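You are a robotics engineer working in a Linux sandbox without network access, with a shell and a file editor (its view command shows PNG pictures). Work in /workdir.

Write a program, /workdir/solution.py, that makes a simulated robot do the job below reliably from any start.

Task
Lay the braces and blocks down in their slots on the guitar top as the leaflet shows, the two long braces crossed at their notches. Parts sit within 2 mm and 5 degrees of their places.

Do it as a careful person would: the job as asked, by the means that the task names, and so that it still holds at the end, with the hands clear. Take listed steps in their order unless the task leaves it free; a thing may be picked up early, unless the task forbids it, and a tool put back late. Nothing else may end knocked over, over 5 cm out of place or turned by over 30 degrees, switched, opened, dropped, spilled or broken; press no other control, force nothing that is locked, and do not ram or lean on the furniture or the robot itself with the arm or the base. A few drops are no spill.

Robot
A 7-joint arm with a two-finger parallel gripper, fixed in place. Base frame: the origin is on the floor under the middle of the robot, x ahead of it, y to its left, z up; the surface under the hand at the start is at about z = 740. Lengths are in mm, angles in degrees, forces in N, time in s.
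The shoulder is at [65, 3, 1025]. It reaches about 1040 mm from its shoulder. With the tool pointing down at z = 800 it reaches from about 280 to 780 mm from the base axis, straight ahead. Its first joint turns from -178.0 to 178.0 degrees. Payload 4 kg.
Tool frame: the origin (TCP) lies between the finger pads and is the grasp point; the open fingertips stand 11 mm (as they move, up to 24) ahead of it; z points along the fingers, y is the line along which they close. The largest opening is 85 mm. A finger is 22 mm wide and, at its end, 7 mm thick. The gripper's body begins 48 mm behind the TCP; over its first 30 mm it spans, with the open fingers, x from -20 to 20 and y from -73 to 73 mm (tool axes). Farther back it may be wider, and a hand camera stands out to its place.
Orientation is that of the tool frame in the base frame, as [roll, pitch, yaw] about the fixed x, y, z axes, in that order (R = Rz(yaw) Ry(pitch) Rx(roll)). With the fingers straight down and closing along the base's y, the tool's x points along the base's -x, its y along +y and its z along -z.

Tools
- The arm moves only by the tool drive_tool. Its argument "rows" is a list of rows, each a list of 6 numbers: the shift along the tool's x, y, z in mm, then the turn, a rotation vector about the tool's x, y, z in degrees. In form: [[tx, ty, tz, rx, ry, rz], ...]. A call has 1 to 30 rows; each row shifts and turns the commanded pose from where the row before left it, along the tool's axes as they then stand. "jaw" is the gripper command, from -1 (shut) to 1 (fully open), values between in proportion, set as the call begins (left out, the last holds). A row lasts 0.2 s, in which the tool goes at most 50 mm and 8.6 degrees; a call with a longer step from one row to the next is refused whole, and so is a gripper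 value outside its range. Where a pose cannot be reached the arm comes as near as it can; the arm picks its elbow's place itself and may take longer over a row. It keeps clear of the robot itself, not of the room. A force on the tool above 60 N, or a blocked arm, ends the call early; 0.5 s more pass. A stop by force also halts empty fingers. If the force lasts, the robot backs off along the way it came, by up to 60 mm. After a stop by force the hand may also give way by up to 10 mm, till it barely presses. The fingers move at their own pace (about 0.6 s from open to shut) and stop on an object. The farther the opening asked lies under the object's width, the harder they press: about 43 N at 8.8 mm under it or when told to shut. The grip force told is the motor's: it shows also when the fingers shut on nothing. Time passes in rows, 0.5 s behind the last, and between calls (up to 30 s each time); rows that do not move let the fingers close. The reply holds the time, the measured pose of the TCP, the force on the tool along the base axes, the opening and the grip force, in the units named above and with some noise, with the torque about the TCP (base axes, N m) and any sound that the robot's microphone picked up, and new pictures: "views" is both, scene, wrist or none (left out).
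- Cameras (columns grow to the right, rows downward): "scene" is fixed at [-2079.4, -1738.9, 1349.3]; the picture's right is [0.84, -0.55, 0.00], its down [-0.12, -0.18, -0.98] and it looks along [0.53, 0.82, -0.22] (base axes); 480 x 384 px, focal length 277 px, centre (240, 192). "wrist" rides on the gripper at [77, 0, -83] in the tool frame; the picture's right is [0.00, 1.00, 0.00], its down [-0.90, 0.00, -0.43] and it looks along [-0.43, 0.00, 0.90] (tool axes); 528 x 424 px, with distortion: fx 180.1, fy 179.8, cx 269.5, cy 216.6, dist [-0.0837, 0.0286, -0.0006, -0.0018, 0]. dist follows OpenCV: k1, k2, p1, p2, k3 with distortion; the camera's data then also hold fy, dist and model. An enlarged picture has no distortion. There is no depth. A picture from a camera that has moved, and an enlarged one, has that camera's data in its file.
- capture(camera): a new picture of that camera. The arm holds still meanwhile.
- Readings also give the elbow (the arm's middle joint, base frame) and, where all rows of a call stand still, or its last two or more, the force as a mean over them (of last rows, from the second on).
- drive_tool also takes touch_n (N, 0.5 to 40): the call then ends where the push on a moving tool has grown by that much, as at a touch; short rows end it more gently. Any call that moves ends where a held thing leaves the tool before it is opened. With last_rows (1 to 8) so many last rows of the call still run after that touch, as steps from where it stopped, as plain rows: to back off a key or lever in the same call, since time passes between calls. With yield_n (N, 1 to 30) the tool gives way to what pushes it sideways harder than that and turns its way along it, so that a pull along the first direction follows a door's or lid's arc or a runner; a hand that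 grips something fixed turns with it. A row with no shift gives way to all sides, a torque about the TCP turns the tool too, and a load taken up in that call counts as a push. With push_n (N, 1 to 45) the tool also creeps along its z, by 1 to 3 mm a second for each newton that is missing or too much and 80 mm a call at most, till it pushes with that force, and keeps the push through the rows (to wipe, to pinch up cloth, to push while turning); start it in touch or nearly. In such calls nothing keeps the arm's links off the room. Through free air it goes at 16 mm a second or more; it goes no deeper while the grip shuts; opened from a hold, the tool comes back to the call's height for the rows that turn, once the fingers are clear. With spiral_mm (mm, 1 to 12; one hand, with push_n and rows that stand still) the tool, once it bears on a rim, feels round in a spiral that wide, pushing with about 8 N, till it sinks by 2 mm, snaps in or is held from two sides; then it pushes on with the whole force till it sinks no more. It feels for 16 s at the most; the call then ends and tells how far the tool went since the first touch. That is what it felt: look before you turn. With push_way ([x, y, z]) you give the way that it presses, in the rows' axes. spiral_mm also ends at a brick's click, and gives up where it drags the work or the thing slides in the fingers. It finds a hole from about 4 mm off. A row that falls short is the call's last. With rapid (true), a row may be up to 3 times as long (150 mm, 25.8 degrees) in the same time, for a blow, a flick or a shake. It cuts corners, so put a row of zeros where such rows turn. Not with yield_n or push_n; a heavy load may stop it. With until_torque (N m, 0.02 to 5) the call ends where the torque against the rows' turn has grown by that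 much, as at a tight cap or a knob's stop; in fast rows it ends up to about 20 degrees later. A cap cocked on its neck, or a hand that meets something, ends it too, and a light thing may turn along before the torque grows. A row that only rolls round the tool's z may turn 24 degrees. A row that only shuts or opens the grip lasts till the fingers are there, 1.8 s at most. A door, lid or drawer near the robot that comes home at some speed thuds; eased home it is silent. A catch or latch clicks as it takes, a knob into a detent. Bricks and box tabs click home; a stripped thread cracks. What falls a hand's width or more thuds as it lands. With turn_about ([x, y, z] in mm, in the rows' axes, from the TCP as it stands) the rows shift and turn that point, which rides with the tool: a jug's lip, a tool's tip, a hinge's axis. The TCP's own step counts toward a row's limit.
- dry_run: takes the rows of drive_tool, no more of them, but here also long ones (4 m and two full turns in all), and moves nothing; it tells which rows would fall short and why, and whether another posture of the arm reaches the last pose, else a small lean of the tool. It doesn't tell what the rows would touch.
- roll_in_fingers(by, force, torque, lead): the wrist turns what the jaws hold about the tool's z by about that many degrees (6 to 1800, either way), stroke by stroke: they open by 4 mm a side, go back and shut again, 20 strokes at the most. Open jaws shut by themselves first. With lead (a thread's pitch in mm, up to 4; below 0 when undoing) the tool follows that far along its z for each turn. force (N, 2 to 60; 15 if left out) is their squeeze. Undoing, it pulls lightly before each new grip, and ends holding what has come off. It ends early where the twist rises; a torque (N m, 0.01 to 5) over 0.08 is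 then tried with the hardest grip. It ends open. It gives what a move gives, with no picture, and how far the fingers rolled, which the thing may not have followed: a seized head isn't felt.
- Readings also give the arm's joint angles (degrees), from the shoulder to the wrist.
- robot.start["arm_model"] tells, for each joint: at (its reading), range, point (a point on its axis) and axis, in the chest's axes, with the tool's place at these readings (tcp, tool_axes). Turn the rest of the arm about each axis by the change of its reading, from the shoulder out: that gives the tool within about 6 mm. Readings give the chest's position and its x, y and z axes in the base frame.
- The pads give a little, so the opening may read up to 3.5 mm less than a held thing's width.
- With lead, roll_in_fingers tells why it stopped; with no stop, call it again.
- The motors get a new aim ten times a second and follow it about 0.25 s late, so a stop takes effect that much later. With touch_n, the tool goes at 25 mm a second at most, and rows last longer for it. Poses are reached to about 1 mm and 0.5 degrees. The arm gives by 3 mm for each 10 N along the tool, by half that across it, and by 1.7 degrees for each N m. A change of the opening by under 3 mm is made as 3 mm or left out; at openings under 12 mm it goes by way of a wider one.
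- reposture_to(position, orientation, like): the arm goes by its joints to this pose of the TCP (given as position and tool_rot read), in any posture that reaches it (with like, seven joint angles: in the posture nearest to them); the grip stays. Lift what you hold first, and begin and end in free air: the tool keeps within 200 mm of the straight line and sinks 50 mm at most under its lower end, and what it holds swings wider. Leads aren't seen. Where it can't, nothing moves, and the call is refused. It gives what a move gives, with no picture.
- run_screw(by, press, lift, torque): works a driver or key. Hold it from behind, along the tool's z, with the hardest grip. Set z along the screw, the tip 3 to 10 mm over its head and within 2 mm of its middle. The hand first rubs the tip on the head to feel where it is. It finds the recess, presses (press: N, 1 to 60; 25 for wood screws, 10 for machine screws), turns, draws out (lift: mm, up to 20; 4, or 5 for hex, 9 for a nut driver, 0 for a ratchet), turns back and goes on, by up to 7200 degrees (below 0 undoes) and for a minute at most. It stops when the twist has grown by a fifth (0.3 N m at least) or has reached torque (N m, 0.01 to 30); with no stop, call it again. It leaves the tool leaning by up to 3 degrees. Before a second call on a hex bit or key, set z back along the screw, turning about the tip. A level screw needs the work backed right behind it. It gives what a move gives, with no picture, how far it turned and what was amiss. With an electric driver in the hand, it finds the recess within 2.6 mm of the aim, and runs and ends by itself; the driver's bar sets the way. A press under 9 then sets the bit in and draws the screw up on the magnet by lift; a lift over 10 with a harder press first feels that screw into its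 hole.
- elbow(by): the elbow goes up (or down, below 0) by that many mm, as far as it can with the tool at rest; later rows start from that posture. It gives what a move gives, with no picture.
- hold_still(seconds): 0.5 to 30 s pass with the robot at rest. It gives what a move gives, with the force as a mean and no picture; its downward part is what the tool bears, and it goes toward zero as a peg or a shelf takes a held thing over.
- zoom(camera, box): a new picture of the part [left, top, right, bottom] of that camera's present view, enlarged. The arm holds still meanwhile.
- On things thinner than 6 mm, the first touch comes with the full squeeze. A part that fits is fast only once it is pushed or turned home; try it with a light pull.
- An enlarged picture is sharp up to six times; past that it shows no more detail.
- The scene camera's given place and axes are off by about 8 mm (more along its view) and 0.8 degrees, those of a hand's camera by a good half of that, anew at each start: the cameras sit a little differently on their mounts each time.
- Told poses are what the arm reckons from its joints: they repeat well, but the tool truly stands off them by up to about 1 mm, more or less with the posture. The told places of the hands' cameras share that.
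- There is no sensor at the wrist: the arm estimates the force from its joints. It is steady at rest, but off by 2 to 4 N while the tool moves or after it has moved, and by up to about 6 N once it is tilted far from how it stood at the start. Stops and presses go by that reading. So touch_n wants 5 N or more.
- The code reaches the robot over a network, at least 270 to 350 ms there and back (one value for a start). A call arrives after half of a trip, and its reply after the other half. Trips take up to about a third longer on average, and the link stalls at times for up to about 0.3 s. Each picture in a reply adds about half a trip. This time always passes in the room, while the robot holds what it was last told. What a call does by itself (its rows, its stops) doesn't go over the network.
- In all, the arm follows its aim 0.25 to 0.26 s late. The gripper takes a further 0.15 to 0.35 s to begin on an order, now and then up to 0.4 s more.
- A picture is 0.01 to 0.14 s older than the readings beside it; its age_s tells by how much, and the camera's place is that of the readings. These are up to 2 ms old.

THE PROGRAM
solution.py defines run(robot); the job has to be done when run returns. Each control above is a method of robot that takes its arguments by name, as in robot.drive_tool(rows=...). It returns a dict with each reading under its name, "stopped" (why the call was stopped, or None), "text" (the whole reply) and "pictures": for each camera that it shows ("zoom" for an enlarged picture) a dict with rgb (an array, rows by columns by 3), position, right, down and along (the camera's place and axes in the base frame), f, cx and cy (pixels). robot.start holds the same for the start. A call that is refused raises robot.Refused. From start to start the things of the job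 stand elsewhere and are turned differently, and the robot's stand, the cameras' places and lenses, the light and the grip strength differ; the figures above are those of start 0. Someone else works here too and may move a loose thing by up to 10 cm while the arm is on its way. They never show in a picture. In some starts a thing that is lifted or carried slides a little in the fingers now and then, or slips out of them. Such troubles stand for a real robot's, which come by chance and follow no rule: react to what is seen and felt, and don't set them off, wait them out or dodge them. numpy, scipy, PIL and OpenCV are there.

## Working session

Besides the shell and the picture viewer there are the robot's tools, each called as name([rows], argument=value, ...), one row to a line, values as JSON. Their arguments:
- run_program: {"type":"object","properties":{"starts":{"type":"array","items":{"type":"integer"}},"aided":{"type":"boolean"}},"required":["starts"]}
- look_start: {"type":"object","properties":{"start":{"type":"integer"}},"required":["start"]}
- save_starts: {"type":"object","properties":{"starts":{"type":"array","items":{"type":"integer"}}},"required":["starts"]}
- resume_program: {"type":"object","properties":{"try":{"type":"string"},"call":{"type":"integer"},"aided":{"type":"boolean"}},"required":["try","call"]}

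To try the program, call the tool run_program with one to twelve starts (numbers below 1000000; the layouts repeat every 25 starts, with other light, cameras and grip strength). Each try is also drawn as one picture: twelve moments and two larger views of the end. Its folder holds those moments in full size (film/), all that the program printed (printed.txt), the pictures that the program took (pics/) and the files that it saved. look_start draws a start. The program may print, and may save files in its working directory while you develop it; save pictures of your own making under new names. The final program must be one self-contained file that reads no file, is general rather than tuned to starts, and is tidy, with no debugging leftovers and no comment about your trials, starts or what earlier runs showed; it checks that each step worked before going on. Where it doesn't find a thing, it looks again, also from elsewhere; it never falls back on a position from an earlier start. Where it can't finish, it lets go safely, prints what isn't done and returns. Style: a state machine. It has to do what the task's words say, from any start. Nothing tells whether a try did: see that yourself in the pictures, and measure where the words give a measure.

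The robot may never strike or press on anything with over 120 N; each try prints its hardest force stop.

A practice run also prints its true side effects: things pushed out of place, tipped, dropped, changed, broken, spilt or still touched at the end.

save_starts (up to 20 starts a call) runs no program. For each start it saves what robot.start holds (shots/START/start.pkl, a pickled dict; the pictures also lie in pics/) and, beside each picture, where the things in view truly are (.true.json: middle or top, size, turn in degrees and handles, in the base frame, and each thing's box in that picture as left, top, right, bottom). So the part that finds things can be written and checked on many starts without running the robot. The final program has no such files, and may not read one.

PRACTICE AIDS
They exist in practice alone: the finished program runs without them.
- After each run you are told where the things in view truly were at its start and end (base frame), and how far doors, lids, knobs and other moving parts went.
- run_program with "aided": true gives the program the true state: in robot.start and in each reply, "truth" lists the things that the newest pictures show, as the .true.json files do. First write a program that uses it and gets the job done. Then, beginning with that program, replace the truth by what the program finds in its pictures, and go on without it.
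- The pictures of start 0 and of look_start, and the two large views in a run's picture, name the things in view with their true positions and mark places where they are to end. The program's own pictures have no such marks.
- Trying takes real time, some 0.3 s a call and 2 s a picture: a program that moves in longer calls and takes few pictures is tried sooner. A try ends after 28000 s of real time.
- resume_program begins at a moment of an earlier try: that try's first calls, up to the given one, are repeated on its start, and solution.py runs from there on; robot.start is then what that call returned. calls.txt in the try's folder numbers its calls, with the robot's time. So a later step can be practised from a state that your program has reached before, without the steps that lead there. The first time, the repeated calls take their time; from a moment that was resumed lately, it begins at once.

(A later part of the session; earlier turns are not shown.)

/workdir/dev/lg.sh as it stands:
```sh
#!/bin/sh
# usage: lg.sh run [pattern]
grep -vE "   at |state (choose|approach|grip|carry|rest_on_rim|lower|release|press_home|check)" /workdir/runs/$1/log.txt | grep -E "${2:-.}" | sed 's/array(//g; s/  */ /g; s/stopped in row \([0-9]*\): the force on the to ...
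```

View /workdir/runs/025_start14/film.png

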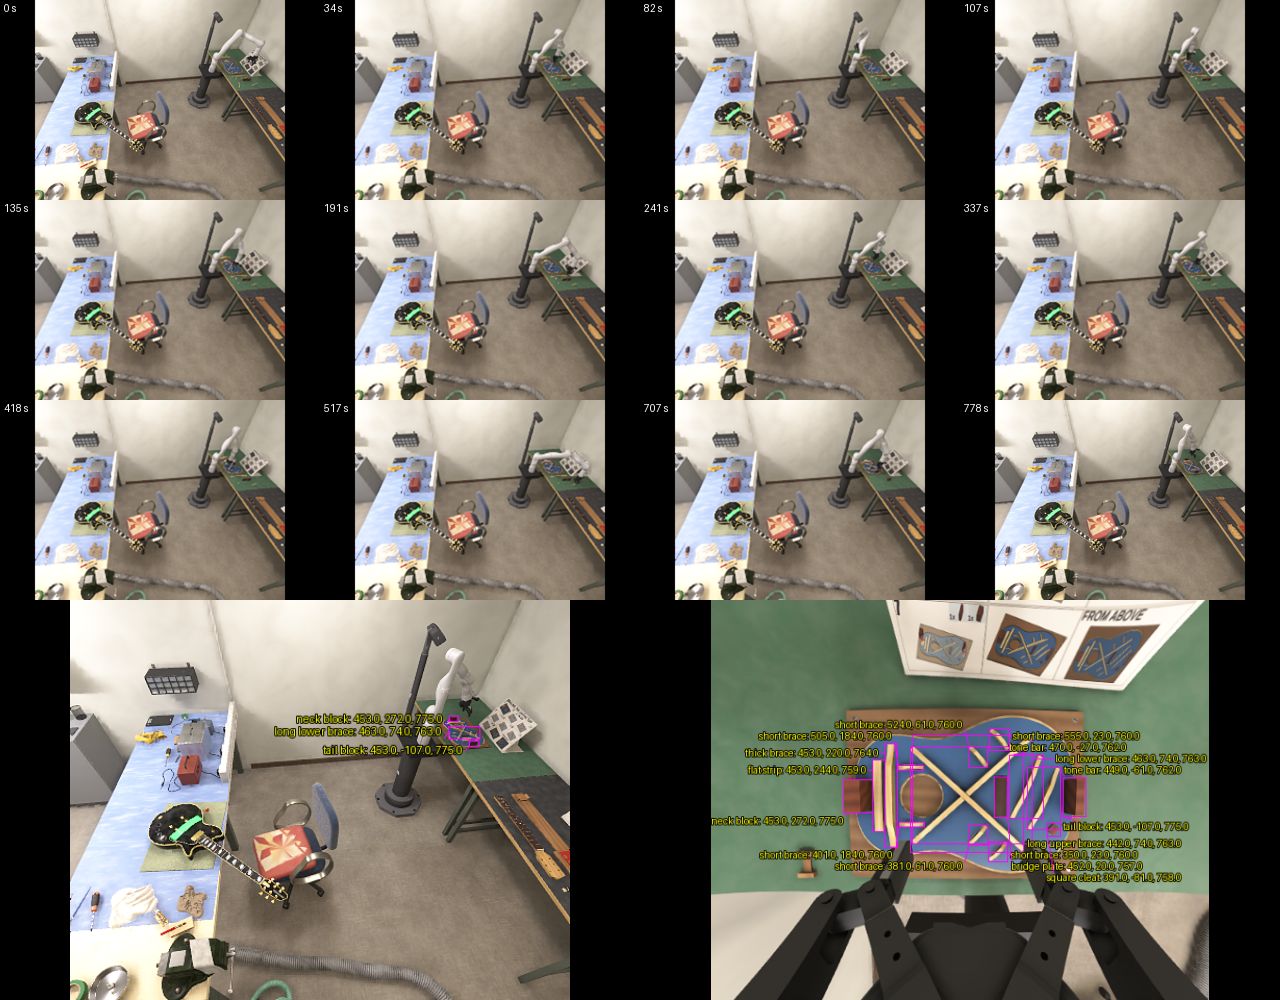

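```bash
cd /workdir/dev; cp -r /workdir/dev /workdir/dev_bak3; ./lg.sh 025_start14 'SLOT|TROUBLE|state|check|touch' 110 | awk '/touch/{t=t" "$5; next} {if(t!="")print "      touches" t; t=""; print}' | head -80
```

```text
 0.0 state find_template 
 9.9 state calibrate 
 41.7 state survey 
 64.5 SLOT 0 flat strip cost 0.1 [28, 16, 1, 0, 0] lay [ 0. -0. -0.] 
      touches -0.15 0.1 -0.26
 114.7 check [0.12 0.22 0.12] 1.0 wrong 0 379 slot 0 
 114.7 SLOT 1 square cleat cost 0.2 [29, 17, 0, 0, 0] lay [-90. -0. 0.] 
      touches 0.13 0.11 -0.95
 152.3 check [-1.29 -0.52 -0.32] 0.98 wrong 515 3401 slot 1 
 152.3 SLOT 2 bridge plate cost 3.0 [34, 22, 1, 0, 0] lay [-0. -0. 0.] 
      touches -3.15 -0.1
 185.4 check [-0.02 -0.11 -0. ] 0.69 wrong 134 8344 slot 2 
 185.4 SLOT 3 short brace cost 0.4 [19, 7, 1, 0, 0] lay [-0. -0. 0.] 
      touches 0.21 -0.29 -0.32
 223.0 check [-0.03 -0.07 0.28] 0.95 wrong 0 195 slot 3 
 223.0 SLOT 4 short brace cost 0.5 [19, 7, 1, 0, 0] lay [ 0. -0. 0.] 
      touches 0.7 -0.5 -0.09 -0.09
 264.4 check [ 0.05 -0.09 0.2 ] 0.77 wrong 0 198 slot 4 
 264.4 SLOT 5 short brace cost 0.4 [19, 7, 1, 0, 0] lay [ 0. -0. 0.] 
      touches -1.03 0.26 -0.04
 302.1 check [-0.11 -0.59 -0.03] 1.0 wrong 0 131 slot 5 
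 302.1 SLOT 6 short brace cost 0.3 [19, 7, 1, 0, 0] lay [ 0. -0. 0.] 
      touches 0.12 0.11 -0.27
 339.2 check [ 0.42 0.4 -0.08] 0.99 wrong 11 136 slot 6 
 339.2 SLOT 7 short brace cost 0.6 [19, 7, 1, 0, 0] lay [ 0. -0. -0.] 
 355.9 state survey 
 381.8 state examine 
 391.7 SLOT 7 short brace cost 0.6 [19, 7, 1, 0, 0] lay [ 0. -0. -0.] 
      touches -0.49 -0.9 -0.68
 428.8 check [ 0.52 0.1 -0.33] 0.84 wrong 6 134 slot 7 
 428.8 SLOT 8 short brace cost 0.6 [19, 7, 1, 0, 0] lay [180. -0. 0.] 
      touches 0.81 -0.4 0.37
 467.7 check [ 0.02 -0.3 0.53] 0.87 wrong 0 131 slot 8 
 467.7 SLOT 9 thick brace cost 5.1 [24, 12, 1, 0, 0] lay [-0. -0. -0.] 
      touches -0.38 -0.4 -0.45
 505.2 check [-0.08 -0.26 0.09] 1.0 wrong 0 208 slot 9 
 505.2 SLOT 10 tone bar cost 0.3 [20, 8, 1, 0, 0] lay [ 0. -0. 0.] 
      touches -1.47 0.1 -0.61
 544.8 check [-0.53 -0.16 -0.09] 1.0 wrong 0 144 slot 10 
 544.8 SLOT 11 tone bar cost 0.3 [20, 8, 1, 0, 0] lay [180. -0. 0.] 
      touches 0.11 -0.2 0.02
 583.8 check [-0.78 -0.4 -0.15] 0.98 wrong 0 146 slot 11 
 583.8 state read_notch 
 588.4 SLOT 12 long lower brace cost 1.4 [21, 9, 1, 0, 0] lay [180. -0. 0.] 
      touches -0.32 -0.3 0.07
 624.3 check [ 0.09 0.37 -0.08] 0.94 wrong 0 96 slot 12 
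 624.3 state read_notch 
 628.1 SLOT 13 long upper brace cost 2.1 [21, 9, 1, 0, 0] lay [-0. -0. 0.] 
      touches 0.29 0.51 0.13 -0.15
 677.2 check [0.21 0.09 0.4 ] 0.83 wrong 0 96 slot 13 
 677.2 SLOT 14 tail block cost 0.1 [27, 15, 1, 0, 0] lay [-0. -0. 0.] 
      touches 0.36 -0. -0.56
 714.4 check [ 0.33 -0.49 0.11] 0.96 wrong 153 5663 slot 14 
 714.4 SLOT 15 neck block cost 0.2 [40, 28, 1, 0, 0] lay [ 0. -0. 0.] 
      touches -0.42 -0.12 -0.33
 754.3 check [0.69 1.1 0.24] 0.94 wrong 299 9928 slot 15 
 754.3 state review 
 777.5 check [-0.14 0.07 0.18] 1.0 wrong 1 461 slot 0 
 777.5 check [-0.38 -0.85 0.28] 1.0 wrong 122 627 slot 1 
 777.5 check [-0.24 -0.39 0.06] 1.0 wrong 337 3096 slot 2 
 777.5 check [-0.51 0.04 0.13] 1.0 wrong 3 101 slot 3 
 777.5 check [-0.47 -0.18 0.13] 1.0 wrong 0 55 slot 4 
 777.5 check [-0.56 -0.4 -0.33] 1.0 wrong 72 142 slot 5 
 777.5 check [ 0.03 0.03 -0.04] 1.0 wrong 29 174 slot 6 
 777.5 check [ 0.07 0.28 -0.41] 1.0 wrong 68 94 slot 7 
 777.5 check [ 0.78 -0.45 -0.07] 1.0 wrong 112 210 slot 8 
 777.5 check [-0.2 -0.44 0.18] 0.99 wrong 54 1010 slot 9 
 777.5 check [-0.44 -0.27 0. ] 1.0 wrong 13 276 slot 10 
 777.5 check [ 0.07 -0.12 -0.26] 1.0 wrong 2 335 slot 11 
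 777.5 check [0.16 0.04 0.09] 1.0 wrong 50 1311 slot 12 
 777.5 check [-0.24 0.28 0.11] 1.0 wrong 43 1181 slot 13 
 777.5 check [ 0.34 -0.57 -0.28] 0.98 wrong 192 2843 slot 14 
 777.5 check [0.4 1.05 0.38] 1.0 wrong 3 3945 slot 15 
```

run_program(starts=[0,1,2,4,5,6,7,8,9,10,11,12], aided=true)

```text
start 0: the program ran to its end; ended at 670 s after 359 calls; force stops 0; side effects: none; picture: runs/026_start0/film.png
truly, at the start (base frame, mm): long lower brace middle [588.0, -111.0, 748.0], turned -47.0 degrees; long upper brace middle [209.0, -448.0, 748.0], turned -47.0 degrees; thick brace middle [651.0, -109.0, 749.0], turned -36.0 degrees; tone bar middle [347.0, -633.0, 747.0], turned -59.0 degrees; short brace middle [679.0, -3.0, 745.0], turned -22.0 degrees; short brace middle [684.0, -62.0, 745.0], turned -41.0 degrees; short brace middle [731.0, -114.0, 745.0], turned -30.0 degrees; flat strip middle [799.0, -31.0, 744.0], turned -34.0 degrees; neck block middle [375.0, -753.0, 760.0], turned 104.0 degrees; bridge plate middle [566.0, 33.0, 752.0], turned -46.0 degrees; plate rest middle [566.0, 33.0, 745.0], turned -46.0 degrees
truly, at the end (base frame, mm): long lower brace middle [588.0, -111.0, 748.0], turned -47.0 degrees; long upper brace middle [209.0, -448.0, 748.0], turned -47.0 degrees; thick brace middle [651.0, -109.0, 749.0], turned -36.0 degrees; tone bar middle [163.0, -678.0, 747.0], turned -42.0 degrees; tone bar middle [347.0, -633.0, 747.0], turned -59.0 degrees; short brace middle [62.0, -474.0, 745.0], turned -64.0 degrees; short brace middle [679.0, -3.0, 745.0], turned -22.0 degrees; short brace middle [196.0, -618.0, 745.0], turned -58.0 degrees; short brace middle [684.0, -62.0, 745.0], turned -41.0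 degrees; short brace middle [318.0, -696.0, 745.0], turned -68.0 degrees; short brace middle [731.0, -114.0, 745.0], turned -30.0 degrees; flat strip middle [529.0, -183.0, 759.0], turned -45.0 degrees; neck block middle [375.0, -753.0, 760.0], turned 104.0 degrees; tail block middle [115.0, -590.0, 760.0], turned -140.0 degrees; bridge plate middle [566.0, 33.0, 752.0], turned -46.0 degrees; square cleat middle [252.0, -369.0, 763.0], turned 4.0 degrees
Not finished: the square cleat would not go into slot 2. Not laid: square cleat, bridge plate, short brace, short brace, short brace, short brace, short brace, short brace, thick brace, tone bar, tone bar, long lower brace, long upper brace, tail block, neck block

start 1: the program ran to its end; ended at 961 s after 526 calls; force stops 0; side effects: none; picture: runs/026_start1/film.png
truly, at the start (base frame, mm): long lower brace middle [417.0, 249.0, 748.0], turned 5.0 degrees; long upper brace middle [426.0, -274.0, 748.0], turned 2.0 degrees; tone bar middle [471.0, -330.0, 747.0], turned -174.0 degrees; tone bar middle [400.0, -245.0, 747.0], turned -1.0 degrees; short brace middle [305.0, -361.0, 745.0], turned -22.0 degrees; short brace middle [581.0, -335.0, 745.0], turned 7.0 degrees; short brace middle [576.0, 297.0, 745.0], turned -17.0 degrees; short brace middle [652.0, -298.0, 745.0], turned 26.0 degrees; neck block middle [719.0, -399.0, 760.0], turned 155.0 degrees; tail block middle [393.0, -523.0, 760.0], turned -79.0 degrees; square cleat middle [521.0, -432.0, 743.0], turned 43.0 degrees; bracing leaflet middle [762.0, -45.0, 873.0], turned -84.0 degrees
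truly, at the end (base frame, mm): long lower brace middle [417.0, 249.0, 748.0], turned 5.0 degrees; long upper brace middle [426.0, -274.0, 748.0], turned 2.0 degrees; thick brace middle [454.0, 124.0, 765.0], turned -178.0 degrees; tone bar middle [471.0, -330.0, 747.0], turned -174.0 degrees; tone bar middle [400.0, -245.0, 747.0], turned -1.0 degrees; short brace middle [401.0, 85.0, 760.0], turned 90.0 degrees; short brace middle [349.0, -77.0, 760.0], turned -42.0 degrees; short brace middle [505.0, 84.0, 760.0], turned 90.0 degrees; short brace middle [524.0, -39.0, 760.0], turned 42.0 degrees; short brace middle [556.0, -77.0, 760.0], turned 42.0 degrees; short brace middle [382.0, -39.0, 760.0], turned -42.0 degrees; flat strip middle [453.0, 144.0, 759.0], turned 0.0 degrees; neck block middle [719.0, -399.0, 760.0], turned 155.0 degrees; tail block middle [393.0, -523.0, 760.0], turned -79.0 degrees; bridge plate middle [453.0, -80.0, 757.0], turned 0.0 degrees; square cleat middle [391.0, -181.0, 758.0], turned 45.0 degrees
Not finished: the thick brace would not go into slot 10. Not laid: thick brace, tone bar, tone bar, long lower brace, long upper brace, tail block, neck block

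start 2: the program ran to its end; ended at 3021 s after 1819 calls; force stops 0; side effects: none; picture: runs/026_start2/film.png
truly, at the start (base frame, mm): long lower brace middle [446.0, 199.0, 748.0], turned 3.0 degrees; long upper brace middle [461.0, -326.0, 748.0], turned -2.0 degrees; thick brace middle [514.0, 239.0, 749.0], turned -1.0 degrees; tone bar middle [358.0, -372.0, 747.0], turned -11.0 degrees; tone bar middle [569.0, -372.0, 747.0], turned 5.0 degrees; short brace middle [428.0, -434.0, 745.0], turned 10.0 degrees; short brace middle [481.0, 325.0, 745.0], turned 30.0 degrees; short brace middle [468.0, -374.0, 745.0], turned 37.0 degrees; short brace middle [391.0, 273.0, 745.0], turned -2.0 degrees; short brace middle [643.0, -409.0, 745.0], turned -22.0 degrees; short brace middle [655.0, 270.0, 745.0], turned -8.0 degrees; flat strip middle [773.0, 156.0, 744.0], turned 58.0 degrees; neck block middle [713.0, -503.0, 760.0], turned 72.0 degrees; tail block middle [480.0, -541.0, 760.0], turned -69.0 degrees; bridge plate middle [303.0, 282.0, 752.0], turned -5.0 degrees; square cleat middle [325.0, -438.0, 743.0], turned 131.0 degrees
truly, at the end (base frame, mm): long lower brace middle [461.0, -78.0, 762.0], turned -48.0 degrees; long upper brace middle [421.0, 202.0, 748.0], turned 180.0 degrees; thick brace middle [453.0, 70.0, 764.0], turned 0.0 degrees; tone bar middle [470.0, -177.0, 762.0], turned -24.0 degrees; tone bar middle [448.0, -211.0, 762.0], turned -24.0 degrees; short brace middle [350.0, -127.0, 760.0], turned -42.0 degrees; short brace middle [401.0, 34.0, 760.0], turned 90.0 degrees; short brace middle [556.0, -127.0, 760.0], turned 42.0 degrees; short brace middle [524.0, -89.0, 760.0], turned 42.0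 degrees; short brace middle [505.0, 35.0, 760.0], turned 90.0 degrees; short brace middle [381.0, -89.0, 760.0], turned -42.0 degrees; flat strip middle [454.0, 94.0, 759.0], turned 0.0 degrees; neck block middle [713.0, -503.0, 760.0], turned 72.0 degrees; tail block middle [480.0, -541.0, 760.0], turned -69.0 degrees; bridge plate middle [452.0, -130.0, 757.0], turned -1.0 degrees; square cleat middle [392.0, -231.0, 758.0], turned 135.0 degrees
Not finished: the long upper brace would not go into slot 14. Not laid: long upper brace, tail block, neck block

start 4: the program ran to its end; ended at 638 s after 319 calls; force stops 0; side effects: none; picture: runs/026_start4/film.png
truly, at the start (base frame, mm): long lower brace middle [531.0, 380.0, 748.0], turned 177.0 degrees; long upper brace middle [525.0, -133.0, 748.0], turned -9.0 degrees; thick brace middle [637.0, 434.0, 749.0], turned -1.0 degrees; tone bar middle [515.0, -346.0, 747.0], turned -118.0 degrees; tone bar middle [810.0, -102.0, 747.0], turned 91.0 degrees; short brace middle [534.0, -248.0, 745.0], turned 7.0 degrees; short brace middle [555.0, -187.0, 745.0], turned -4.0 degrees; short brace middle [666.0, -204.0, 745.0], turned -12.0 degrees; neck block middle [710.0, -362.0, 760.0], turned -75.0 degrees; tail block middle [696.0, -245.0, 760.0], turned 166.0 degrees; square cleat middle [420.0, -217.0, 743.0], turned -51.0 degrees
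truly, at the end (base frame, mm): long lower brace middle [531.0, 380.0, 748.0], turned 177.0 degrees; long upper brace middle [525.0, -133.0, 748.0], turned -9.0 degrees; thick brace middle [637.0, 434.0, 749.0], turned -1.0 degrees; tone bar middle [515.0, -346.0, 747.0], turned -118.0 degrees; tone bar middle [810.0, -102.0, 747.0], turned 91.0 degrees; short brace middle [534.0, -248.0, 745.0], turned 7.0 degrees; short brace middle [503.0, 507.0, 745.0], turned 6.0 degrees; short brace middle [555.0, -187.0, 745.0], turned -4.0 degrees; short brace middle [592.0, 526.0, 745.0], turned 25.0 degrees; short brace middle [666.0, -204.0, 745.0], turned -12.0 degrees; short brace middle [618.0, 466.0, 745.0], turned 5.0 degrees; flat strip middle [550.0, 268.0, 761.0], turned 180.0 degrees; neck block middle [710.0, -362.0, 760.0], turned -75.0 degrees; tail block middle [696.0, -245.0, 760.0], turned 166.0 degrees; bridge plate middle [422.0, 496.0, 752.0], turned 8.0 degrees; square cleat middle [420.0, -217.0, 743.0], turned -51.0 degrees
Not finished: the flat strip would not go into slot 1. Not laid: flat strip, square cleat, bridge plate, short brace, short brace, short brace, short brace, short brace, short brace, thick brace, tone bar, tone bar, long lower brace, long upper brace, tail block, neck block

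start 5: the program ran to its end; ended at 768 s after 414 calls; force stops 0; side effects: none; picture: runs/026_start5/film.png
truly, at the start (base frame, mm): long lower brace middle [295.0, 556.0, 748.0], turned -144.0 degrees; long upper brace middle [615.0, 86.0, 748.0], turned 39.0 degrees; thick brace middle [231.0, 563.0, 749.0], turned 47.0 degrees; tone bar middle [681.0, -71.0, 747.0], turned 155.0 degrees; tone bar middle [857.0, 253.0, 747.0], turned 92.0 degrees; short brace middle [476.0, 23.0, 745.0], turned 60.0 degrees; short brace middle [671.0, 219.0, 745.0], turned 35.0 degrees; neck block middle [856.0, 27.0, 760.0], turned -19.0 degrees; tail block middle [781.0, 17.0, 760.0], turned 133.0 degrees; square cleat middle [682.0, 17.0, 743.0], turned 27.0 degrees; bracing leaflet middle [637.0, 501.0, 873.0], turned -41.0 degrees
truly, at the end (base frame, mm): long lower brace middle [417.0, 309.0, 763.0], turned -3.0 degrees; long upper brace middle [402.0, 295.0, 763.0], turned -87.0 degrees; thick brace middle [306.0, 406.0, 764.0], turned 45.0 degrees; tone bar middle [494.0, 243.0, 762.0], turned -159.0 degrees; tone bar middle [502.0, 204.0, 762.0], turned 21.0 degrees; short brace middle [469.0, 343.0, 760.0], turned 86.0 degrees; short brace middle [518.0, 339.0, 760.0], turned 87.0 degrees; short brace middle [294.0, 344.0, 760.0], turned 135.0 degrees; short brace middle [368.0, 242.0, 760.0], turned 3.0 degrees; short brace middle [368.0, 417.0, 760.0], turned 135.0 degrees; short brace middle [372.0, 194.0, 760.0], turned 3.0 degrees; flat strip middle [289.0, 422.0, 759.0], turned -135.0 degrees; neck block middle [269.0, 442.0, 775.0], turned 45.0 degrees; tail block middle [536.0, 174.0, 775.0], turned -135.0 degrees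; bridge plate middle [447.0, 264.0, 757.0], turned 45.0 degrees; square cleat middle [475.0, 149.0, 758.0], turned 0.0 degrees
All braces and blocks lie in their slots.

start 6: the program ran to its end; ended at 853 s after 466 calls; force stops 0; side effects: none; picture: runs/026_start6/film.png
truly, at the start (base frame, mm): long lower brace middle [138.0, 628.0, 748.0], turned 47.0 degrees; long upper brace middle [463.0, 226.0, 748.0], turned 47.0 degrees; thick brace middle [119.0, 683.0, 749.0], turned 50.0 degrees; tone bar middle [422.0, 127.0, 747.0], turned 50.0 degrees; tone bar middle [645.0, 341.0, 747.0], turned 122.0 degrees; short brace middle [575.0, 136.0, 745.0], turned 50.0 degrees; short brace middle [524.0, 236.0, 745.0], turned 55.0 degrees; short brace middle [639.0, 263.0, 745.0], turned 10.0 degrees; neck block middle [700.0, 137.0, 760.0], turned -165.0 degrees; tail block middle [585.0, 50.0, 760.0], turned 87.0 degrees; square cleat middle [513.0, 36.0, 743.0], turned -142.0 degrees
truly, at the end (base frame, mm): long lower brace middle [310.0, 415.0, 763.0], turned -3.0 degrees; long upper brace middle [296.0, 401.0, 763.0], turned -87.0 degrees; thick brace middle [200.0, 511.0, 764.0], turned 45.0 degrees; tone bar middle [387.0, 349.0, 762.0], turned 21.0 degrees; tone bar middle [397.0, 310.0, 762.0], turned -159.0 degrees; short brace middle [261.0, 523.0, 760.0], turned 135.0 degrees; short brace middle [266.0, 299.0, 760.0], turned 3.0 degrees; short brace middle [262.0, 348.0, 760.0], turned 3.0 degrees; short brace middle [363.0, 450.0, 760.0], turned 87.0 degrees; short brace middle [189.0, 449.0, 760.0], turned 135.0 degrees; short brace middle [412.0, 445.0, 760.0], turned 87.0 degrees; flat strip middle [183.0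, 528.0, 759.0], turned 45.0 degrees; neck block middle [163.0, 548.0, 775.0], turned -135.0 degrees; tail block middle [432.0, 280.0, 775.0], turned 45.0 degrees; bridge plate middle [341.0, 369.0, 757.0], turned 45.0 degrees; square cleat middle [369.0, 254.0, 758.0], turned -180.0 degrees
All braces and blocks lie in their slots.

start 7: the program ran to its end; ended at 902 s after 495 calls; force stops 0; side effects: none; picture: runs/026_start7/film.png
truly, at the start (base frame, mm): long lower brace middle [152.0, 503.0, 748.0], turned 49.0 degrees; long upper brace middle [578.0, 125.0, 748.0], turned 39.0 degrees; thick brace middle [187.0, 602.0, 749.0], turned 45.0 degrees; tone bar middle [416.0, 32.0, 747.0], turned 137.0 degrees; tone bar middle [624.0, 46.0, 747.0], turned 45.0 degrees; short brace middle [507.0, 123.0, 745.0], turned 38.0 degrees; short brace middle [43.0, 557.0, 745.0], turned 80.0 degrees; short brace middle [136.0, 616.0, 745.0], turned 38.0 degrees; short brace middle [706.0, 271.0, 745.0], turned 32.0 degrees; short brace middle [83.0, 639.0, 745.0], turned 25.0 degrees; flat strip middle [303.0, 735.0, 744.0], turned 153.0 degrees; neck block middle [840.0, 168.0, 760.0], turned -159.0 degrees; tail block middle [735.0, 148.0, 760.0], turned -147.0 degrees; bridge plate middle [37.0, 472.0, 752.0], turned 37.0 degrees; plate rest middle [37.0, 472.0, 745.0], turned 37.0 degrees
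truly, at the end (base frame, mm): 
All braces and blocks lie in their slots.

start 8: the program ran to its end; ended at 885 s after 482 calls; force stops 0; side effects: none; picture: runs/026_start8/film.png
truly, at the start (base frame, mm): long lower brace middle [152.0, 644.0, 748.0], turned 49.0 degrees; long upper brace middle [514.0, 265.0, 748.0], turned 39.0 degrees; thick brace middle [168.0, 719.0, 749.0], turned 47.0 degrees; tone bar middle [309.0, 195.0, 747.0], turned 130.0 degrees; tone bar middle [583.0, 266.0, 747.0], turned 52.0 degrees; short brace middle [72.0, 623.0, 745.0], turned 27.0 degrees; short brace middle [63.0, 726.0, 745.0], turned 40.0 degrees; short brace middle [682.0, 277.0, 745.0], turned 50.0 degrees; short brace middle [138.0, 777.0, 745.0], turned 72.0 degrees; flat strip middle [258.0, 805.0, 744.0], turned 140.0 degrees; neck block middle [677.0, 350.0, 760.0], turned -46.0 degrees; tail block middle [564.0, 65.0, 760.0], turned -8.0 degrees; bridge plate middle [-13.0, 619.0, 752.0], turned 35.0 degrees; square cleat middle [655.0, 231.0, 743.0], turned 126.0 degrees; plate rest middle [-13.0, 619.0, 745.0], turned 35.0 degrees; bracing leaflet middle [515.0, 759.0, 873.0], turned -43.0 degrees
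truly, at the end (base frame, mm): long lower brace middle [345.0, 451.0, 763.0], turned -3.0 degrees; long upper brace middle [331.0, 437.0, 763.0], turned -87.0 degrees; thick brace middle [235.0, 547.0, 764.0], turned 45.0 degrees; tone bar middle [431.0, 346.0, 762.0], turned -159.0 degrees; tone bar middle [423.0, 385.0, 762.0], turned 21.0 degrees; short brace middle [448.0, 481.0, 760.0], turned 86.0 degrees; short brace middle [297.0, 559.0, 760.0], turned 135.0 degrees; short brace middle [302.0, 334.0, 760.0], turned 4.0 degrees; short brace middle [297.0, 384.0, 760.0], turned 3.0 degrees; short brace middle [223.0, 485.0, 760.0], turned 135.0 degrees; short brace middle [398.0, 485.0, 760.0], turned 87.0 degrees; flat strip middle [218.0, 563.0, 759.0], turned 45.0 degrees; neck block middle [199.0, 584.0, 775.0], turned 45.0 degrees; tail block middle [467.0, 316.0, 775.0], turned 45.0 degrees; bridge plate middle [376.0, 405.0, 757.0], turned 45.0 degrees; square cleat middle [404.0, 290.0, 758.0], turned 90.0 degrees
All braces and blocks lie in their slots.

start 9: the program ran to its end; ended at 762 s after 410 calls; force stops 0; side effects: none; picture: runs/026_start9/film.png
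truly, at the start (base frame, mm): long lower brace middle [203.0, 697.0, 748.0], turned 51.0 degrees; long upper brace middle [520.0, 249.0, 748.0], turned 43.0 degrees; thick brace middle [133.0, 697.0, 749.0], turned 50.0 degrees; tone bar middle [803.0, 207.0, 747.0], turned -98.0 degrees; tone bar middle [603.0, 292.0, 747.0], turned 45.0 degrees; short brace middle [28.0, 678.0, 745.0], turned 53.0 degrees; short brace middle [624.0, 198.0, 745.0], turned 43.0 degrees; short brace middle [64.0, 732.0, 745.0], turned 17.0 degrees; short brace middle [594.0, 226.0, 745.0], turned 17.0 degrees; short brace middle [227.0, 818.0, 745.0], turned 66.0 degrees; flat strip middle [-36.0, 785.0, 744.0], turned -72.0 degrees; neck block middle [703.0, 273.0, 760.0], turned 43.0 degrees; tail block middle [665.0, 169.0, 760.0], turned 98.0 degrees; bridge plate middle [29.0, 591.0, 752.0], turned 43.0 degrees; plate rest middle [29.0, 591.0, 745.0], turned 43.0 degrees
truly, at the end (base frame, mm): long lower brace middle [346.0, 450.0, 763.0], turned -3.0 degrees; long upper brace middle [332.0, 436.0, 763.0], turned -87.0 degrees; thick brace middle [236.0, 547.0, 764.0], turned 45.0 degrees; tone bar middle [431.0, 345.0, 762.0], turned -159.0 degrees; tone bar middle [423.0, 385.0, 762.0], turned 21.0 degrees; short brace middle [297.0, 384.0, 760.0], turned 3.0 degrees; short brace middle [297.0, 558.0, 760.0], turned 135.0 degrees; short brace middle [301.0, 334.0, 760.0], turned 3.0 degrees; short brace middle [398.0, 485.0, 760.0], turned 87.0 degrees; short brace middle [223.0, 485.0, 760.0], turned 135.0 degrees; short brace middle [447.0, 480.0, 760.0], turned 87.0 degrees; flat strip middle [219.0, 564.0, 759.0], turned -135.0 degrees; neck block middle [198.0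, 584.0, 775.0], turned 45.0 degrees; tail block middle [467.0, 316.0, 775.0], turned 46.0 degrees; bridge plate middle [377.0, 405.0, 757.0], turned 45.0 degrees; square cleat middle [404.0, 290.0, 758.0], turned -180.0 degrees
All braces and blocks lie in their slots.

start 10: the program ran to its end; ended at 845 s after 479 calls; force stops 0; side effects: none; picture: runs/026_start10/film.png
truly, at the start (base frame, mm): long lower brace middle [454.0, 408.0, 748.0], turned 1.0 degrees; long upper brace middle [423.0, -124.0, 748.0], turned -7.0 degrees; thick brace middle [524.0, 444.0, 749.0], turned -2.0 degrees; tone bar middle [500.0, -323.0, 747.0], turned 137.0 degrees; tone bar middle [322.0, -239.0, 747.0], turned -133.0 degrees; short brace middle [420.0, -191.0, 745.0], turned -32.0 degrees; short brace middle [394.0, 512.0, 745.0], turned -29.0 degrees; short brace middle [508.0, -247.0, 745.0], turned -10.0 degrees; short brace middle [471.0, 490.0, 745.0], turned 11.0 degrees; short brace middle [646.0, -199.0, 745.0], turned -21.0 degrees; short brace middle [553.0, 497.0, 745.0], turned 31.0 degrees; flat strip middle [637.0, 598.0, 744.0], turned -108.0 degrees; neck block middle [673.0, -344.0, 760.0], turned 133.0 degrees; tail block middle [507.0, -183.0, 760.0], turned -6.0 degrees; bridge plate middle [323.0, 460.0, 752.0], turned 17.0 degrees; square cleat middle [730.0, -220.0, 743.0], turned -67.0 degrees
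truly, at the end (base frame, mm): long lower brace middle [463.0, 124.0, 763.0], turned -48.0 degrees; long upper brace middle [444.0, 124.0, 763.0], turned -132.0 degrees; thick brace middle [454.0, 270.0, 764.0], turned 0.0 degrees; tone bar middle [471.0, 23.0, 762.0], turned 156.0 degrees; tone bar middle [448.0, -11.0, 762.0], turned -24.0 degrees; short brace middle [505.0, 234.0, 760.0], turned 90.0 degrees; short brace middle [556.0, 73.0, 760.0], turned 42.0 degrees; short brace middle [524.0, 111.0, 760.0], turned 42.0 degrees; short brace middle [351.0, 73.0, 760.0], turned -42.0 degrees; short brace middle [401.0, 234.0, 760.0], turned 90.0 degrees; short brace middle [381.0, 111.0, 760.0], turned -42.0 degrees; flat strip middle [453.0, 294.0, 759.0], turned 180.0 degrees; neck block middle [454.0, 322.0, 775.0], turned -180.0 degrees; tail block middle [453.0, -57.0, 775.0], turned 0.0 degrees; bridge plate middle [453.0, 70.0, 757.0], turned 0.0 degrees; square cleat middle [392.0, -31.0, 758.0], turned -135.0 degrees
All braces and blocks lie in their slots.

start 11: the program ran to its end; ended at 317 s after 147 calls; force stops 0; side effects: none; picture: runs/026_start11/film.png
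truly, at the start (base frame, mm): long lower brace middle [120.0, 618.0, 748.0], turned 43.0 degrees; long upper brace middle [509.0, 230.0, 748.0], turned 47.0 degrees; tone bar middle [291.0, 151.0, 747.0], turned -42.0 degrees; tone bar middle [494.0, 16.0, 747.0], turned -160.0 degrees; short brace middle [501.0, 161.0, 745.0], turned 19.0 degrees; short brace middle [625.0, 205.0, 745.0], turned 54.0 degrees; short brace middle [549.0, 199.0, 745.0], turned 80.0 degrees; neck block middle [762.0, 236.0, 760.0], turned -43.0 degrees; tail block middle [558.0, 107.0, 760.0], turned 35.0 degrees; square cleat middle [451.0, 104.0, 743.0], turned -165.0 degrees
truly, at the end (base frame, mm): long lower brace middle [120.0, 618.0, 748.0], turned 43.0 degrees; long upper brace middle [509.0, 230.0, 748.0], turned 47.0 degrees; thick brace middle [160.0, 724.0, 749.0], turned 50.0 degrees; tone bar middle [291.0, 151.0, 747.0], turned -42.0 degrees; tone bar middle [494.0, 16.0, 747.0], turned -160.0 degrees; short brace middle [501.0, 161.0, 745.0], turned 19.0 degrees; short brace middle [18.0, 626.0, 745.0], turned 69.0 degrees; short brace middle [625.0, 205.0, 745.0], turned 54.0 degrees; short brace middle [22.0, 675.0, 745.0], turned 44.0 degrees; short brace middle [549.0, 199.0, 745.0], turned 80.0 degrees; short brace middle [105.0, 752.0, 745.0], turned 23.0 degrees; flat strip middle [219.0, 492.0, 766.0], turned -131.0 degrees; neck block middle [762.0, 236.0, 760.0], turned -43.0 degrees; tail block middle [558.0, 107.0, 760.0], turned 35.0 degrees; bridge plate middle [-42.0, 568.0, 752.0], turned 26.0 degrees; square cleat middle [451.0, 104.0, 743.0], turned -165.0 degrees
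Not finished: the flat strip would not go into slot 1. Not laid: flat strip, square cleat, bridge plate, short brace, short brace, short brace, short brace, short brace, short brace, thick brace, tone bar, tone bar, long lower brace, long upper brace, tail block, neck block

start 12: the program ran to its end; ended at 963 s after 506 calls; force stops 0; side effects: none; picture: runs/026_start12/film.png
truly, at the start (base frame, mm): long lower brace middle [140.0, 636.0, 748.0], turned 47.0 degrees; long upper brace middle [512.0, 195.0, 748.0], turned 48.0 degrees; thick brace middle [107.0, 672.0, 749.0], turned 47.0 degrees; tone bar middle [744.0, 210.0, 747.0], turned 172.0 degrees; tone bar middle [652.0, 384.0, 747.0], turned 111.0 degrees; short brace middle [444.0, 51.0, 745.0], turned 43.0 degrees; short brace middle [22.0, 675.0, 745.0], turned 63.0 degrees; short brace middle [76.0, 710.0, 745.0], turned 41.0 degrees; short brace middle [591.0, 213.0, 745.0], turned 62.0 degrees; short brace middle [152.0, 798.0, 745.0], turned 53.0 degrees; flat strip middle [60.0, 804.0, 744.0], turned -171.0 degrees; neck block middle [621.0, 100.0, 760.0], turned -119.0 degrees; tail block middle [626.0, 188.0, 760.0], turned -123.0 degrees; bridge plate middle [-51.0, 551.0, 752.0], turned 52.0 degrees; square cleat middle [487.0, -8.0, 743.0], turned -89.0 degrees; plate rest middle [-51.0, 551.0, 745.0], turned 52.0 degrees
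truly, at the end (base frame, mm): long lower brace middle [140.0, 636.0, 748.0], turned 47.0 degrees; long upper brace middle [512.0, 195.0, 748.0], turned 48.0 degrees; thick brace middle [107.0, 672.0, 749.0], turned 47.0 degrees; tone bar middle [744.0, 210.0, 747.0], turned 172.0 degrees; tone bar middle [652.0, 384.0, 747.0], turned 111.0 degrees; short brace middle [366.0, 338.0, 762.0], turned 94.0 degrees; short brace middle [188.0, 449.0, 760.0], turned 135.0 degrees; short brace middle [261.0, 349.0, 760.0], turned 3.0 degrees; short brace middle [262.0, 523.0, 760.0], turned 135.0 degrees; short brace middle [379.0, 464.0, 764.0], turned -108.0 degrees; short brace middle [245.0, 617.0, 759.0], turned 61.0 degrees; flat strip middle [183.0, 528.0, 759.0], turned -135.0 degrees; neck block middle [621.0, 100.0, 760.0], turned -119.0 degrees; tail block middle [626.0, 188.0, 760.0], turned -123.0 degrees; bridge plate middle [341.0, 370.0, 757.0], turned 45.0 degrees; square cleat middle [369.0, 254.0, 758.0], turned -91.0 degrees
Not finished: the short brace would not go into slot 7. Not laid: short brace, short brace, short brace, thick brace, tone bar, tone bar, long lower brace, long upper brace, tail block, neck block
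```

```bash
cd /workdir/dev; ./lg.sh 026_start0 . 150 | sed -n '19,45p'; echo ------; ./lg.sh 026_start11 . 150 | sed -n '5,28p'; echo -----;  ./lg.sh 026_start4 . 150 | sed -n '5,50p'
```

```text
 112.1 touch [-0.07 -0.48 0.09 -0.01 -0.1 0.09] [-0.6, -0.3, 1.3] 
 121.1 touch [-0.69 -0. 0.11 -0. 0.2 0. ] [-0.1, -0.4, 1.4] 
 122.9 reg [-0.47 0.65 -0. 0. -0. -0.1 ] 299 0.99 
 122.9 seen #6
 122.9 check [ 1.04 0.09 -0.01] 1.0 wrong 0 282 slot 0 
 122.9 SLOT 1 square cleat cost 0.1 [29, 17, 1, 0, 0] lay [180. -0. 0.] 
 127.8 look [-0.54 -0.85 1.38] 0.98 #7
 134.9 down [-0.18 -0.15 -0.28 0.1 -0.1 0.01] None 
 136.8 grip 16.8 43.2 [-0.6, -1.0, 1.7] 
 136.8 inhand [ 0.05 -0. -0.06] 0.5 16.8 #8 truth [-1. 0.4 -0.8] 90 tilt 0
 140.7 inhand [0.04 0. 0.1 ] 0.62 16.8 #9 truth [-1. -0.2 -0.4] 90 tilt 0
 140.7 reg [ 0.67 -0.52 -0. -0. 0. -0.06] 23 0.88 
 142.4 TROUBLE stopped in row 1: the held thing left the tool; the commanded pose is now the measured one 
 142.4 state recover 
 142.4 opening 0.0 [ 258. -370. 814.] 
 148.8 state survey 
 173.5 found 14 [] #10
 173.5 state survey 
 200.8 found 14 [] #11
 200.8 state survey 
 229.2 found 14 ['thick 1.00', 'short 1.00', 'long l 1.00', 'tone b 1.00', 'neck b 1.00', 'short 1.00', 'short 1.00', 'tone b 1.00', 'long l 1.00', 't
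 229.2 state examine 
 265.0 examined [('thick brace', [-0., -0., 1.]), [ 0., 1., -0.]))] #13
 265.0 state survey 
 293.1 found 14 ['short 1.00', 'long l 1.00', 'tone b 1.00', 'neck b 1.00', 'short 1.00', 'short 1.00', 'tone b 1.00', 'long l 1.00', 'tail b 1.00', '
 293.1 state examine 
 302.6 examined [('short brace', [-0., -0., 1.]), [ 1., 0., -0.]))] #15
------
 63.2 found 16 [] #1
 63.2 SLOT 0 flat strip cost 1.6 [28, 16, 1, 12, 0] lay [-0. 12. 0.] 
 79.9 look [ 0.85 -0.66 0.01] 1.0 #2
 86.8 down [ 0.08 -0.7 -0.1 -0.31 -0. 0.06] None 
 88.8 grip 16.1 20.6 [-0.6, 0.7, 1.9] 
 88.8 inhand [-0.12 0.31 0.08] 1.0 16.1 #3 truth [-0.1 0.8 -0.8] 0 tilt 0
 93.2 inhand [-0.08 -0.01 0. ] 0.98 16.1 #4 truth [ 0. 1.2 -0.7] -0 tilt 0
 93.2 reg [ 0.62 0.39 0. -0. 0. 0.04] 251 0.98 
 98.6 touch [ 0.11 -0.76 1.81 0.06 0. 0.18] [-1.1, -1.0, 1.2] 
 98.6 state lift_off 
 100.8 TROUBLE stopped in row 2: the held thing left the tool; the commanded pose is now the measured one 
 100.8 state recover 
 100.8 opening 0.0 [214. 498. 816.] 
 106.7 state survey 
 132.2 found 15 [] #5
 132.2 state survey 
 160.7 found 15 [] #6
 160.7 state survey 
 189.2 found 16 ['long l 1.00', 'tone b 1.00', 'long l 1.00', 'short 1.00', 'short 1.00', 'thick 1.00', 'short 1.00', 'short 1.00', 'short 1.00', 'sho
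 189.2 state examine 
 225.6 examined [('long lower brace', [0., 0., 1.]), [-0., 0., -0.]))] #8
 225.6 state examine 
 235.5 examined [('tone bar', [ 0., -0., 1.]), [ 1., 1., -0.]))] #9
 235.5 state examine 
-----
 66.4 found 16 [] #1
 66.4 SLOT 0 flat strip cost 7.3 [28, 16, 1, 10, 4] move [180. 10. 7.] 
 84.3 look [-0.11 -0.99 0.09] 1.0 #2
 91.9 down [ 0.16 0.14 -0.75 0. 0.2 -0.04] None 
 94.3 grip 16.3 22.5 [-0.4, 0.1, -0.7] 
 94.3 state set_down 
 102.5 touch [-0.18 -0.03 0.7 0.09 0.2 0.06] [0.1, 0.2, 0.1] 
 107.2 SLOT 0 flat strip cost 0.1 [28, 16, 1, 0, 0] lay [180. -0. 0.] 
 109.2 look [ 0.36 0.55 -0.69] 1.0 #3
 116.5 down [ 0.55 -0.4 0.32 0.1 -0. -0.25] None 
 118.4 grip 16.1 22.8 [1.1, 1.7, 0.4] 
 118.4 inhand [-0.06 0.08 0.08] 0.86 16.1 #4 truth [ 2.7 0.4 -2.1] 1 tilt 0
 122.7 TROUBLE stopped in row 15: the held thing left the tool; the commanded pose is now the measured one 
 122.7 state recover 
 122.7 opening 0.0 [551. 248. 813.] 
 128.2 state survey 
 154.5 found 15 [] #5
 154.5 state survey 
 184.6 found 15 [] #6
 184.6 state survey 
 215.7 found 15 ['long l 1.00', 'short 1.00', 'thick 1.00', 'short 1.00', 'long l 1.00', 'short 1.00', 'tone b 1.00', 'neck b 1.00', 'tone b 1.00', 't
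 215.7 state examine 
 252.5 examined [('long lower brace', [ 0., -0., 1.]), [-1., -1., -0.]))] #8
 252.5 state survey 
 282.1 found 15 ['short 1.00', 'thick 1.00', 'short 1.00', 'long l 1.00', 'short 1.00', 'tone b 1.00', 'neck b 1.00', 'tone b 1.00', 'tail b 1.00', 's
 282.1 state examine 
 291.1 examined [('short brace', [0., 0., 1.]), [ 1., 0., -0.])), ('thick brace', [ 0., -0., 1.]), [ -2., -31., 3.]))] #10
 291.1 state survey 
 321.4 found 15 ['short 1.00', 'long l 1.00', 'short 1.00', 'tone b 1.00', 'neck b 1.00', 'tone b 1.00', 'tail b 1.00', 'short 1.00', 'short 1.00', 'b
 321.4 state examine 
 332.1 examined [('short brace', [0., 0., 1.]), [ 1., 0., -0.]))] #12
 332.1 state survey 
 361.5 found 15 ['long l 1.00', 'short 1.00', 'tone b 1.00', 'neck b 1.00', 'tone b 1.00', 'tail b 1.00', 'short 1.00', 'short 1.00', 'bridge 1.00', '
 361.5 state examine 
 371.9 examined [('long lower brace', [0., 0., 1.]), [-2., 1., -0.]))] #14
 371.9 state survey 
 402.0 found 15 ['short 1.00', 'tone b 1.00', 'neck b 1.00', 'tone b 1.00', 'tail b 1.00', 'short 1.00', 'short 1.00', 'bridge 1.00', 'short 1.00', 's
 402.0 state examine 
 411.1 examined [('short brace', [-0.01, -0. , 1. ]), [ 1., -0., -1.]))] #16
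 411.1 state survey 
 438.0 found 15 ['tone b 1.00', 'neck b 1.00', 'tone b 1.00', 'tail b 1.00', 'short 1.00', 'short 1.00', 'bridge 1.00', 'short 1.00', 'square 1.00', '
 438.0 state examine 
 447.3 examined [('tone bar', [0., 0., 1.]), [ 1., 0., -0.]))] #18
 447.3 state survey 
 474.4 found 15 ['neck b 1.00', 'tone b 1.00', 'tail b 1.00', 'short 1.00', 'short 1.00', 'bridge 1.00', 'short 1.00', 'square 1.00', 'thick 1.00'] #1
 474.4 state examine 
```

```bash
cd /workdir/dev; ./lg.sh 026_start12 'SLOT|TROUBLE|grip|inhand|touch|opening|found|state (lift|retake|insp)' 130 | sed -n '1,200p' | grep -n -B7 -A2 TROUBLE | cut -c1-120 | head -50; echo ------; ./lg.sh 026_start1 . 130 | grep -A42 -m1 'SLOT 9'
```

```text
29- 232.9 inhand [-0.03 0.02 -0.05] 0.77 6.8 #17 truth [ 0.5 0.3 -1.5] 1 tilt 1
30- 238.1 touch [-0.19 0.49 -0.07 -0.3 -0.1 0.29] [0.9, 0.2, -0.2] 
31- 241.6 touch [ 0.44 -0.37 -0.6 -0.2 -0.2 -0.21] [1.2, 0.5, 0.1] 
32- 250.4 touch [ 0.62 0.13 -0.15 -0.1 0.1 0. ] [0.4, 0.1, 1.2] 
33- 252.2 SLOT 4 short brace cost 0.5 [19, 7, 1, 0, 0] lay [180. -0. 0.] 
34- 267.2 grip 6.8 32.0 [1.1, 0.4, 0.6] 
35- 267.2 inhand [-1.4 -0.09 0.01] 0.82 6.8 #20 truth [-0.5 -0. -2.1] 0 tilt 0
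36: 271.5 TROUBLE stopped in row 15: the held thing left the tool; the commanded pose is now the measured one 
37- 271.5 opening 0.0 [329. 415. 816.] 
38- 303.6 found 11 [] #21
--
51- 369.4 inhand [-0.08 -0.07 0.1 ] 0.81 6.8 #28 truth [ 0.1 -0.2 -1.9] -0 tilt 1
52- 374.6 touch [-0.07 -0.25 0.38 -0.1 -0. 0.04] [1.1, -0.3, -0.2] 
53- 378.0 touch [ 0.18 -0.13 -0.2 -0.1 0.1 -0.06] [0.8, -0.2, -0.8] 
54- 386.9 touch [-0.06 -0.01 -0.5 0.3 0.1 -0. ] [1.5, 0.8, 0.9] 
55- 388.8 SLOT 6 short brace cost 3.7 [19, 7, 1, 18, 0] lay [-0. 18. 0.] 
56- 403.1 grip 6.8 31.6 [-0.3, 0.7, 0.3] 
57- 403.1 inhand [ 0.04 0. -0.05] 0.79 6.8 #31 truth [-0.1 -0.2 -2.1] 0 tilt 1
58: 407.3 TROUBLE stopped in row 13: the held thing left the tool; the commanded pose is now the measured one 
59- 407.3 opening 0.0 [298. 532. 818.] 
60- 439.0 found 8 [] #32
61- 439.0 SLOT 6 short brace cost 9.7 [14, 7, 1, 0, 0] lay [180. -0. 0.] 
62- 457.0 grip 6.8 32.0 [1.5, -0.6, -0.3] 
63- 457.0 inhand [-0.1 -0.1 0.07] 0.81 6.8 #34 truth [ 0.5 1.1 -2. ] -0 tilt 0
64: 465.8 TROUBLE stopped in row 3: the held thing left the tool; the commanded pose is now the measured one 
65- 465.8 opening 0.0 [381. 464. 817.] 
66- 498.4 found 7 [] #35
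------
 414.3 SLOT 9 thick brace cost 2.1 [24, 12, 1, 0, 0] lay [-0. -0. 0.] 
 419.1 look [0.04 0.92 0.03] 1.0 #38
 426.2 down [-0.49 0.42 0.7 -0.1 -0. 0.22] None 
 428.1 grip 12.0 31.6 [0.3, 0.6, 1.4] 
 428.1 inhand [ 0.15 0.15 -0.02] 1.0 12.0 #39 truth [ 0.4 0.8 -0.6] 0 tilt 0
 432.6 inhand [-0.01 0. -0.06] 1.0 12.0 #40 truth [ 0.2 1. -0.2] -0 tilt 0
 432.6 reg [ 0.13 0.27 0. -0. 0. 0.06] 270 0.87 
 437.8 touch [ 0.55 -0.8 -1.47 0.1 0. -0.04] [-1.4, 0.8, 1.1] 
 439.6 touch [ 0.65 -0.8 -1.47 0.1 0. -0.04] [-3.2, -0.5, 0.5] 
 439.6 state lift_off 
 441.5 TROUBLE stopped in row 1: the held thing left the tool; the commanded pose is now the measured one 
 441.5 state recover 
 441.5 opening 0.0 [453. 113. 827.] 
 446.8 state survey 
 471.9 found 6 [] #41
 471.9 state survey 
 499.2 found 6 [] #42
 499.2 state survey 
 526.3 found 6 ['tone b 1.00', 'long l 1.00', 'long l 1.00', 'neck b 1.00', 'tone b 1.00', 'tail b 1.00'] #43
 526.3 state examine 
 549.3 examined [('tone bar', [-0., -0., 1.]), [ 0., 0., -0.]))] #44
 549.3 state survey 
 575.5 found 6 ['long l 1.00', 'long l 1.00', 'neck b 1.00', 'tone b 1.00', 'tail b 1.00'] #45
 575.5 state examine 
 584.1 examined [('long lower brace', [-0., -0., 1.]), [-0., -0., -0.]))] #46
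 584.1 state survey 
 612.3 found 6 ['long l 1.00', 'neck b 1.00', 'tone b 1.00', 'tail b 1.00'] #47
 612.3 state examine 
 619.5 examined [('long lower brace', [-0., 0., 1.]), [-0., 0., -0.]))] #48
 619.5 state survey 
 649.7 found 6 ['neck b 1.00', 'tone b 1.00', 'tail b 1.00'] #49
 649.7 state examine 
 659.4 examined [('neck block', [-0., 0., 1.]), [ 0., 0., -0.]))] #50
 659.4 state survey 
 688.1 found 6 ['tone b 1.00', 'tail b 1.00'] #51
 688.1 state examine 
 697.3 examined [('tone bar', [-0., 0., 1.]), [ 0., 0., -0.]))] #52
 697.3 state survey 
 724.9 found 6 ['tail b 1.00'] #53
 724.9 state examine 
 734.2 examined [('tail block', [-0., -0., 1.]), [ 1., -0., -0.]))] #54
 734.2 state survey 
 761.4 found 6 [] #55
```

```bash
cd /workdir/dev; ./lg.sh 026_start2 'SLOT|TROUBLE|notch |inhand|touch|check|found|state (lift|retake|insp)' 100 | awk '/touch/{t=t" "$5; next} {if(t!="")print "      touches" t; t=""; print}' | grep -A22 -m1 'SLOT 11'; for s in 0 1 2 4 5 6 7 8 9 10 11 12; do echo "$s: $(grep -E 'grip [0-9]' ../runs/026_start$s/log.txt | head -1 | awk '{print $4}') $(grep -E 'TROUBLE' ../runs/026_start$s/log.txt | cut -c1-60 | tr -s ' ' | tr '\n' ';')"; done; ./lg.sh 026_start7 . | tail -3; cat ../runs/026_start7/printed.txt
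```

```text
 507.9 SLOT 11 tone bar cost 0.1 [20, 8, 1, 0, 0] lay [-0. -0. 0.] 
 520.1 inhand [ 0.32 0.29 -0.03] 0.94 8.0 #49 truth [-0.5 0.4 -1.3] 0 tilt 1
 523.9 inhand [ 0.18 0.08 -0.2 ] 1.0 8.0 #50 truth [ 0.3 0.9 -0.5] 0 tilt 1
      touches 0.43 -0.1 0.38
 543.2 check [-0.59 -0.03 0.07] 1.0 wrong 0 140 slot 11 
 543.2 state read_notch 
 547.2 notch [0.02 0.03 0.69 0.01] #52
 547.2 state read_notch 
 552.6 notch [0. 0.69 0.01 0.01] #53
 552.6 SLOT 12 long lower brace cost 1.1 [21, 9, 1, 0, 0] lay [180. -0. 0.] 
 564.3 inhand [ 0.17 -0.28 -0.18] 1.0 8.7 #55 truth [-0.2 0.8 -0.7] 0 tilt 0
 568.8 inhand [ 0.03 -0.08 0.03] 1.0 8.7 #56 truth [-0.2 0.3 -0.8] 0 tilt 0
      touches 0.17 -0.1 -0.27
 588.0 check [0.42 0.6 0.09] 1.0 wrong 0 108 slot 12 
 588.0 SLOT 13 long upper brace cost 1.9 [21, 9, 1, 0, 0] lay [-0. -0. 0.] 
 602.7 inhand [-1.07 0.23 -0.18] 0.94 8.7 #59 truth [ 1.4 0.3 -0.8] 0 tilt 0
 612.3 inhand [0.21 0.05 0.11] 1.0 8.7 #60 truth [-0.4 -0.2 -0.1] 0 tilt 0
      touches -0.4 -0.54 0.7 -0.11 -0.35 -3.2 -0.28 -2.8 -0.14
 643.5 state lift_off 
 645.9 inhand [-0.71 -0.09 -0. ] 1.0 8.7 #61 truth [ 0.6 -0. -2. ] 0 tilt 2
      touches 0.15 -0.27 -3.5 -2.6 -3.3 -0.08 -2.5 -0.49 -2.9 -2.9 0.64 -0.18 -2.81 0.3 -2.5 -2.6
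 700.5 state lift_off 
 702.8 inhand [ 0.74 -0.02 0.07] 1.0 8.7 #62 truth [-0.3 -0. -2.1] -0 tilt 1
0: 42.6  142.4 TROUBLE stopped in row 1: the held thing left the too;
1: 32.0  441.5 TROUBLE stopped in row 1: the held thing left the too;
2: 33.1 
4: 22.5  122.7 TROUBLE stopped in row 15: the held thing left the to;
5: 42.2 
6: 36.8 
7: 21.4  729.2 TROUBLE stopped in row 11: the held thing left the to;
8: 30.6 
9: 44.0 
10: 31.6 
11: 20.6  100.8 TROUBLE stopped in row 2: the held thing left the too;
12: 31.7  271.5 TROUBLE stopped in row 15: the held thing left the to; 407.3 TROUBLE stopped in row 13: the held thing left the to; 465.8 TROUBLE stopped in row 3: the held thing left the too;
 901.2 check [-0.12 0.81 -0.09] 0.99 wrong 12 1426 slot 13 
 901.2 check [-0.03 0.42 -0.69] 0.98 wrong 159 3377 slot 14 
 901.2 check [ 0.39 -0.48 0.18] 1.0 wrong 45 4715 slot 15 
All braces and blocks lie in their slots.
```

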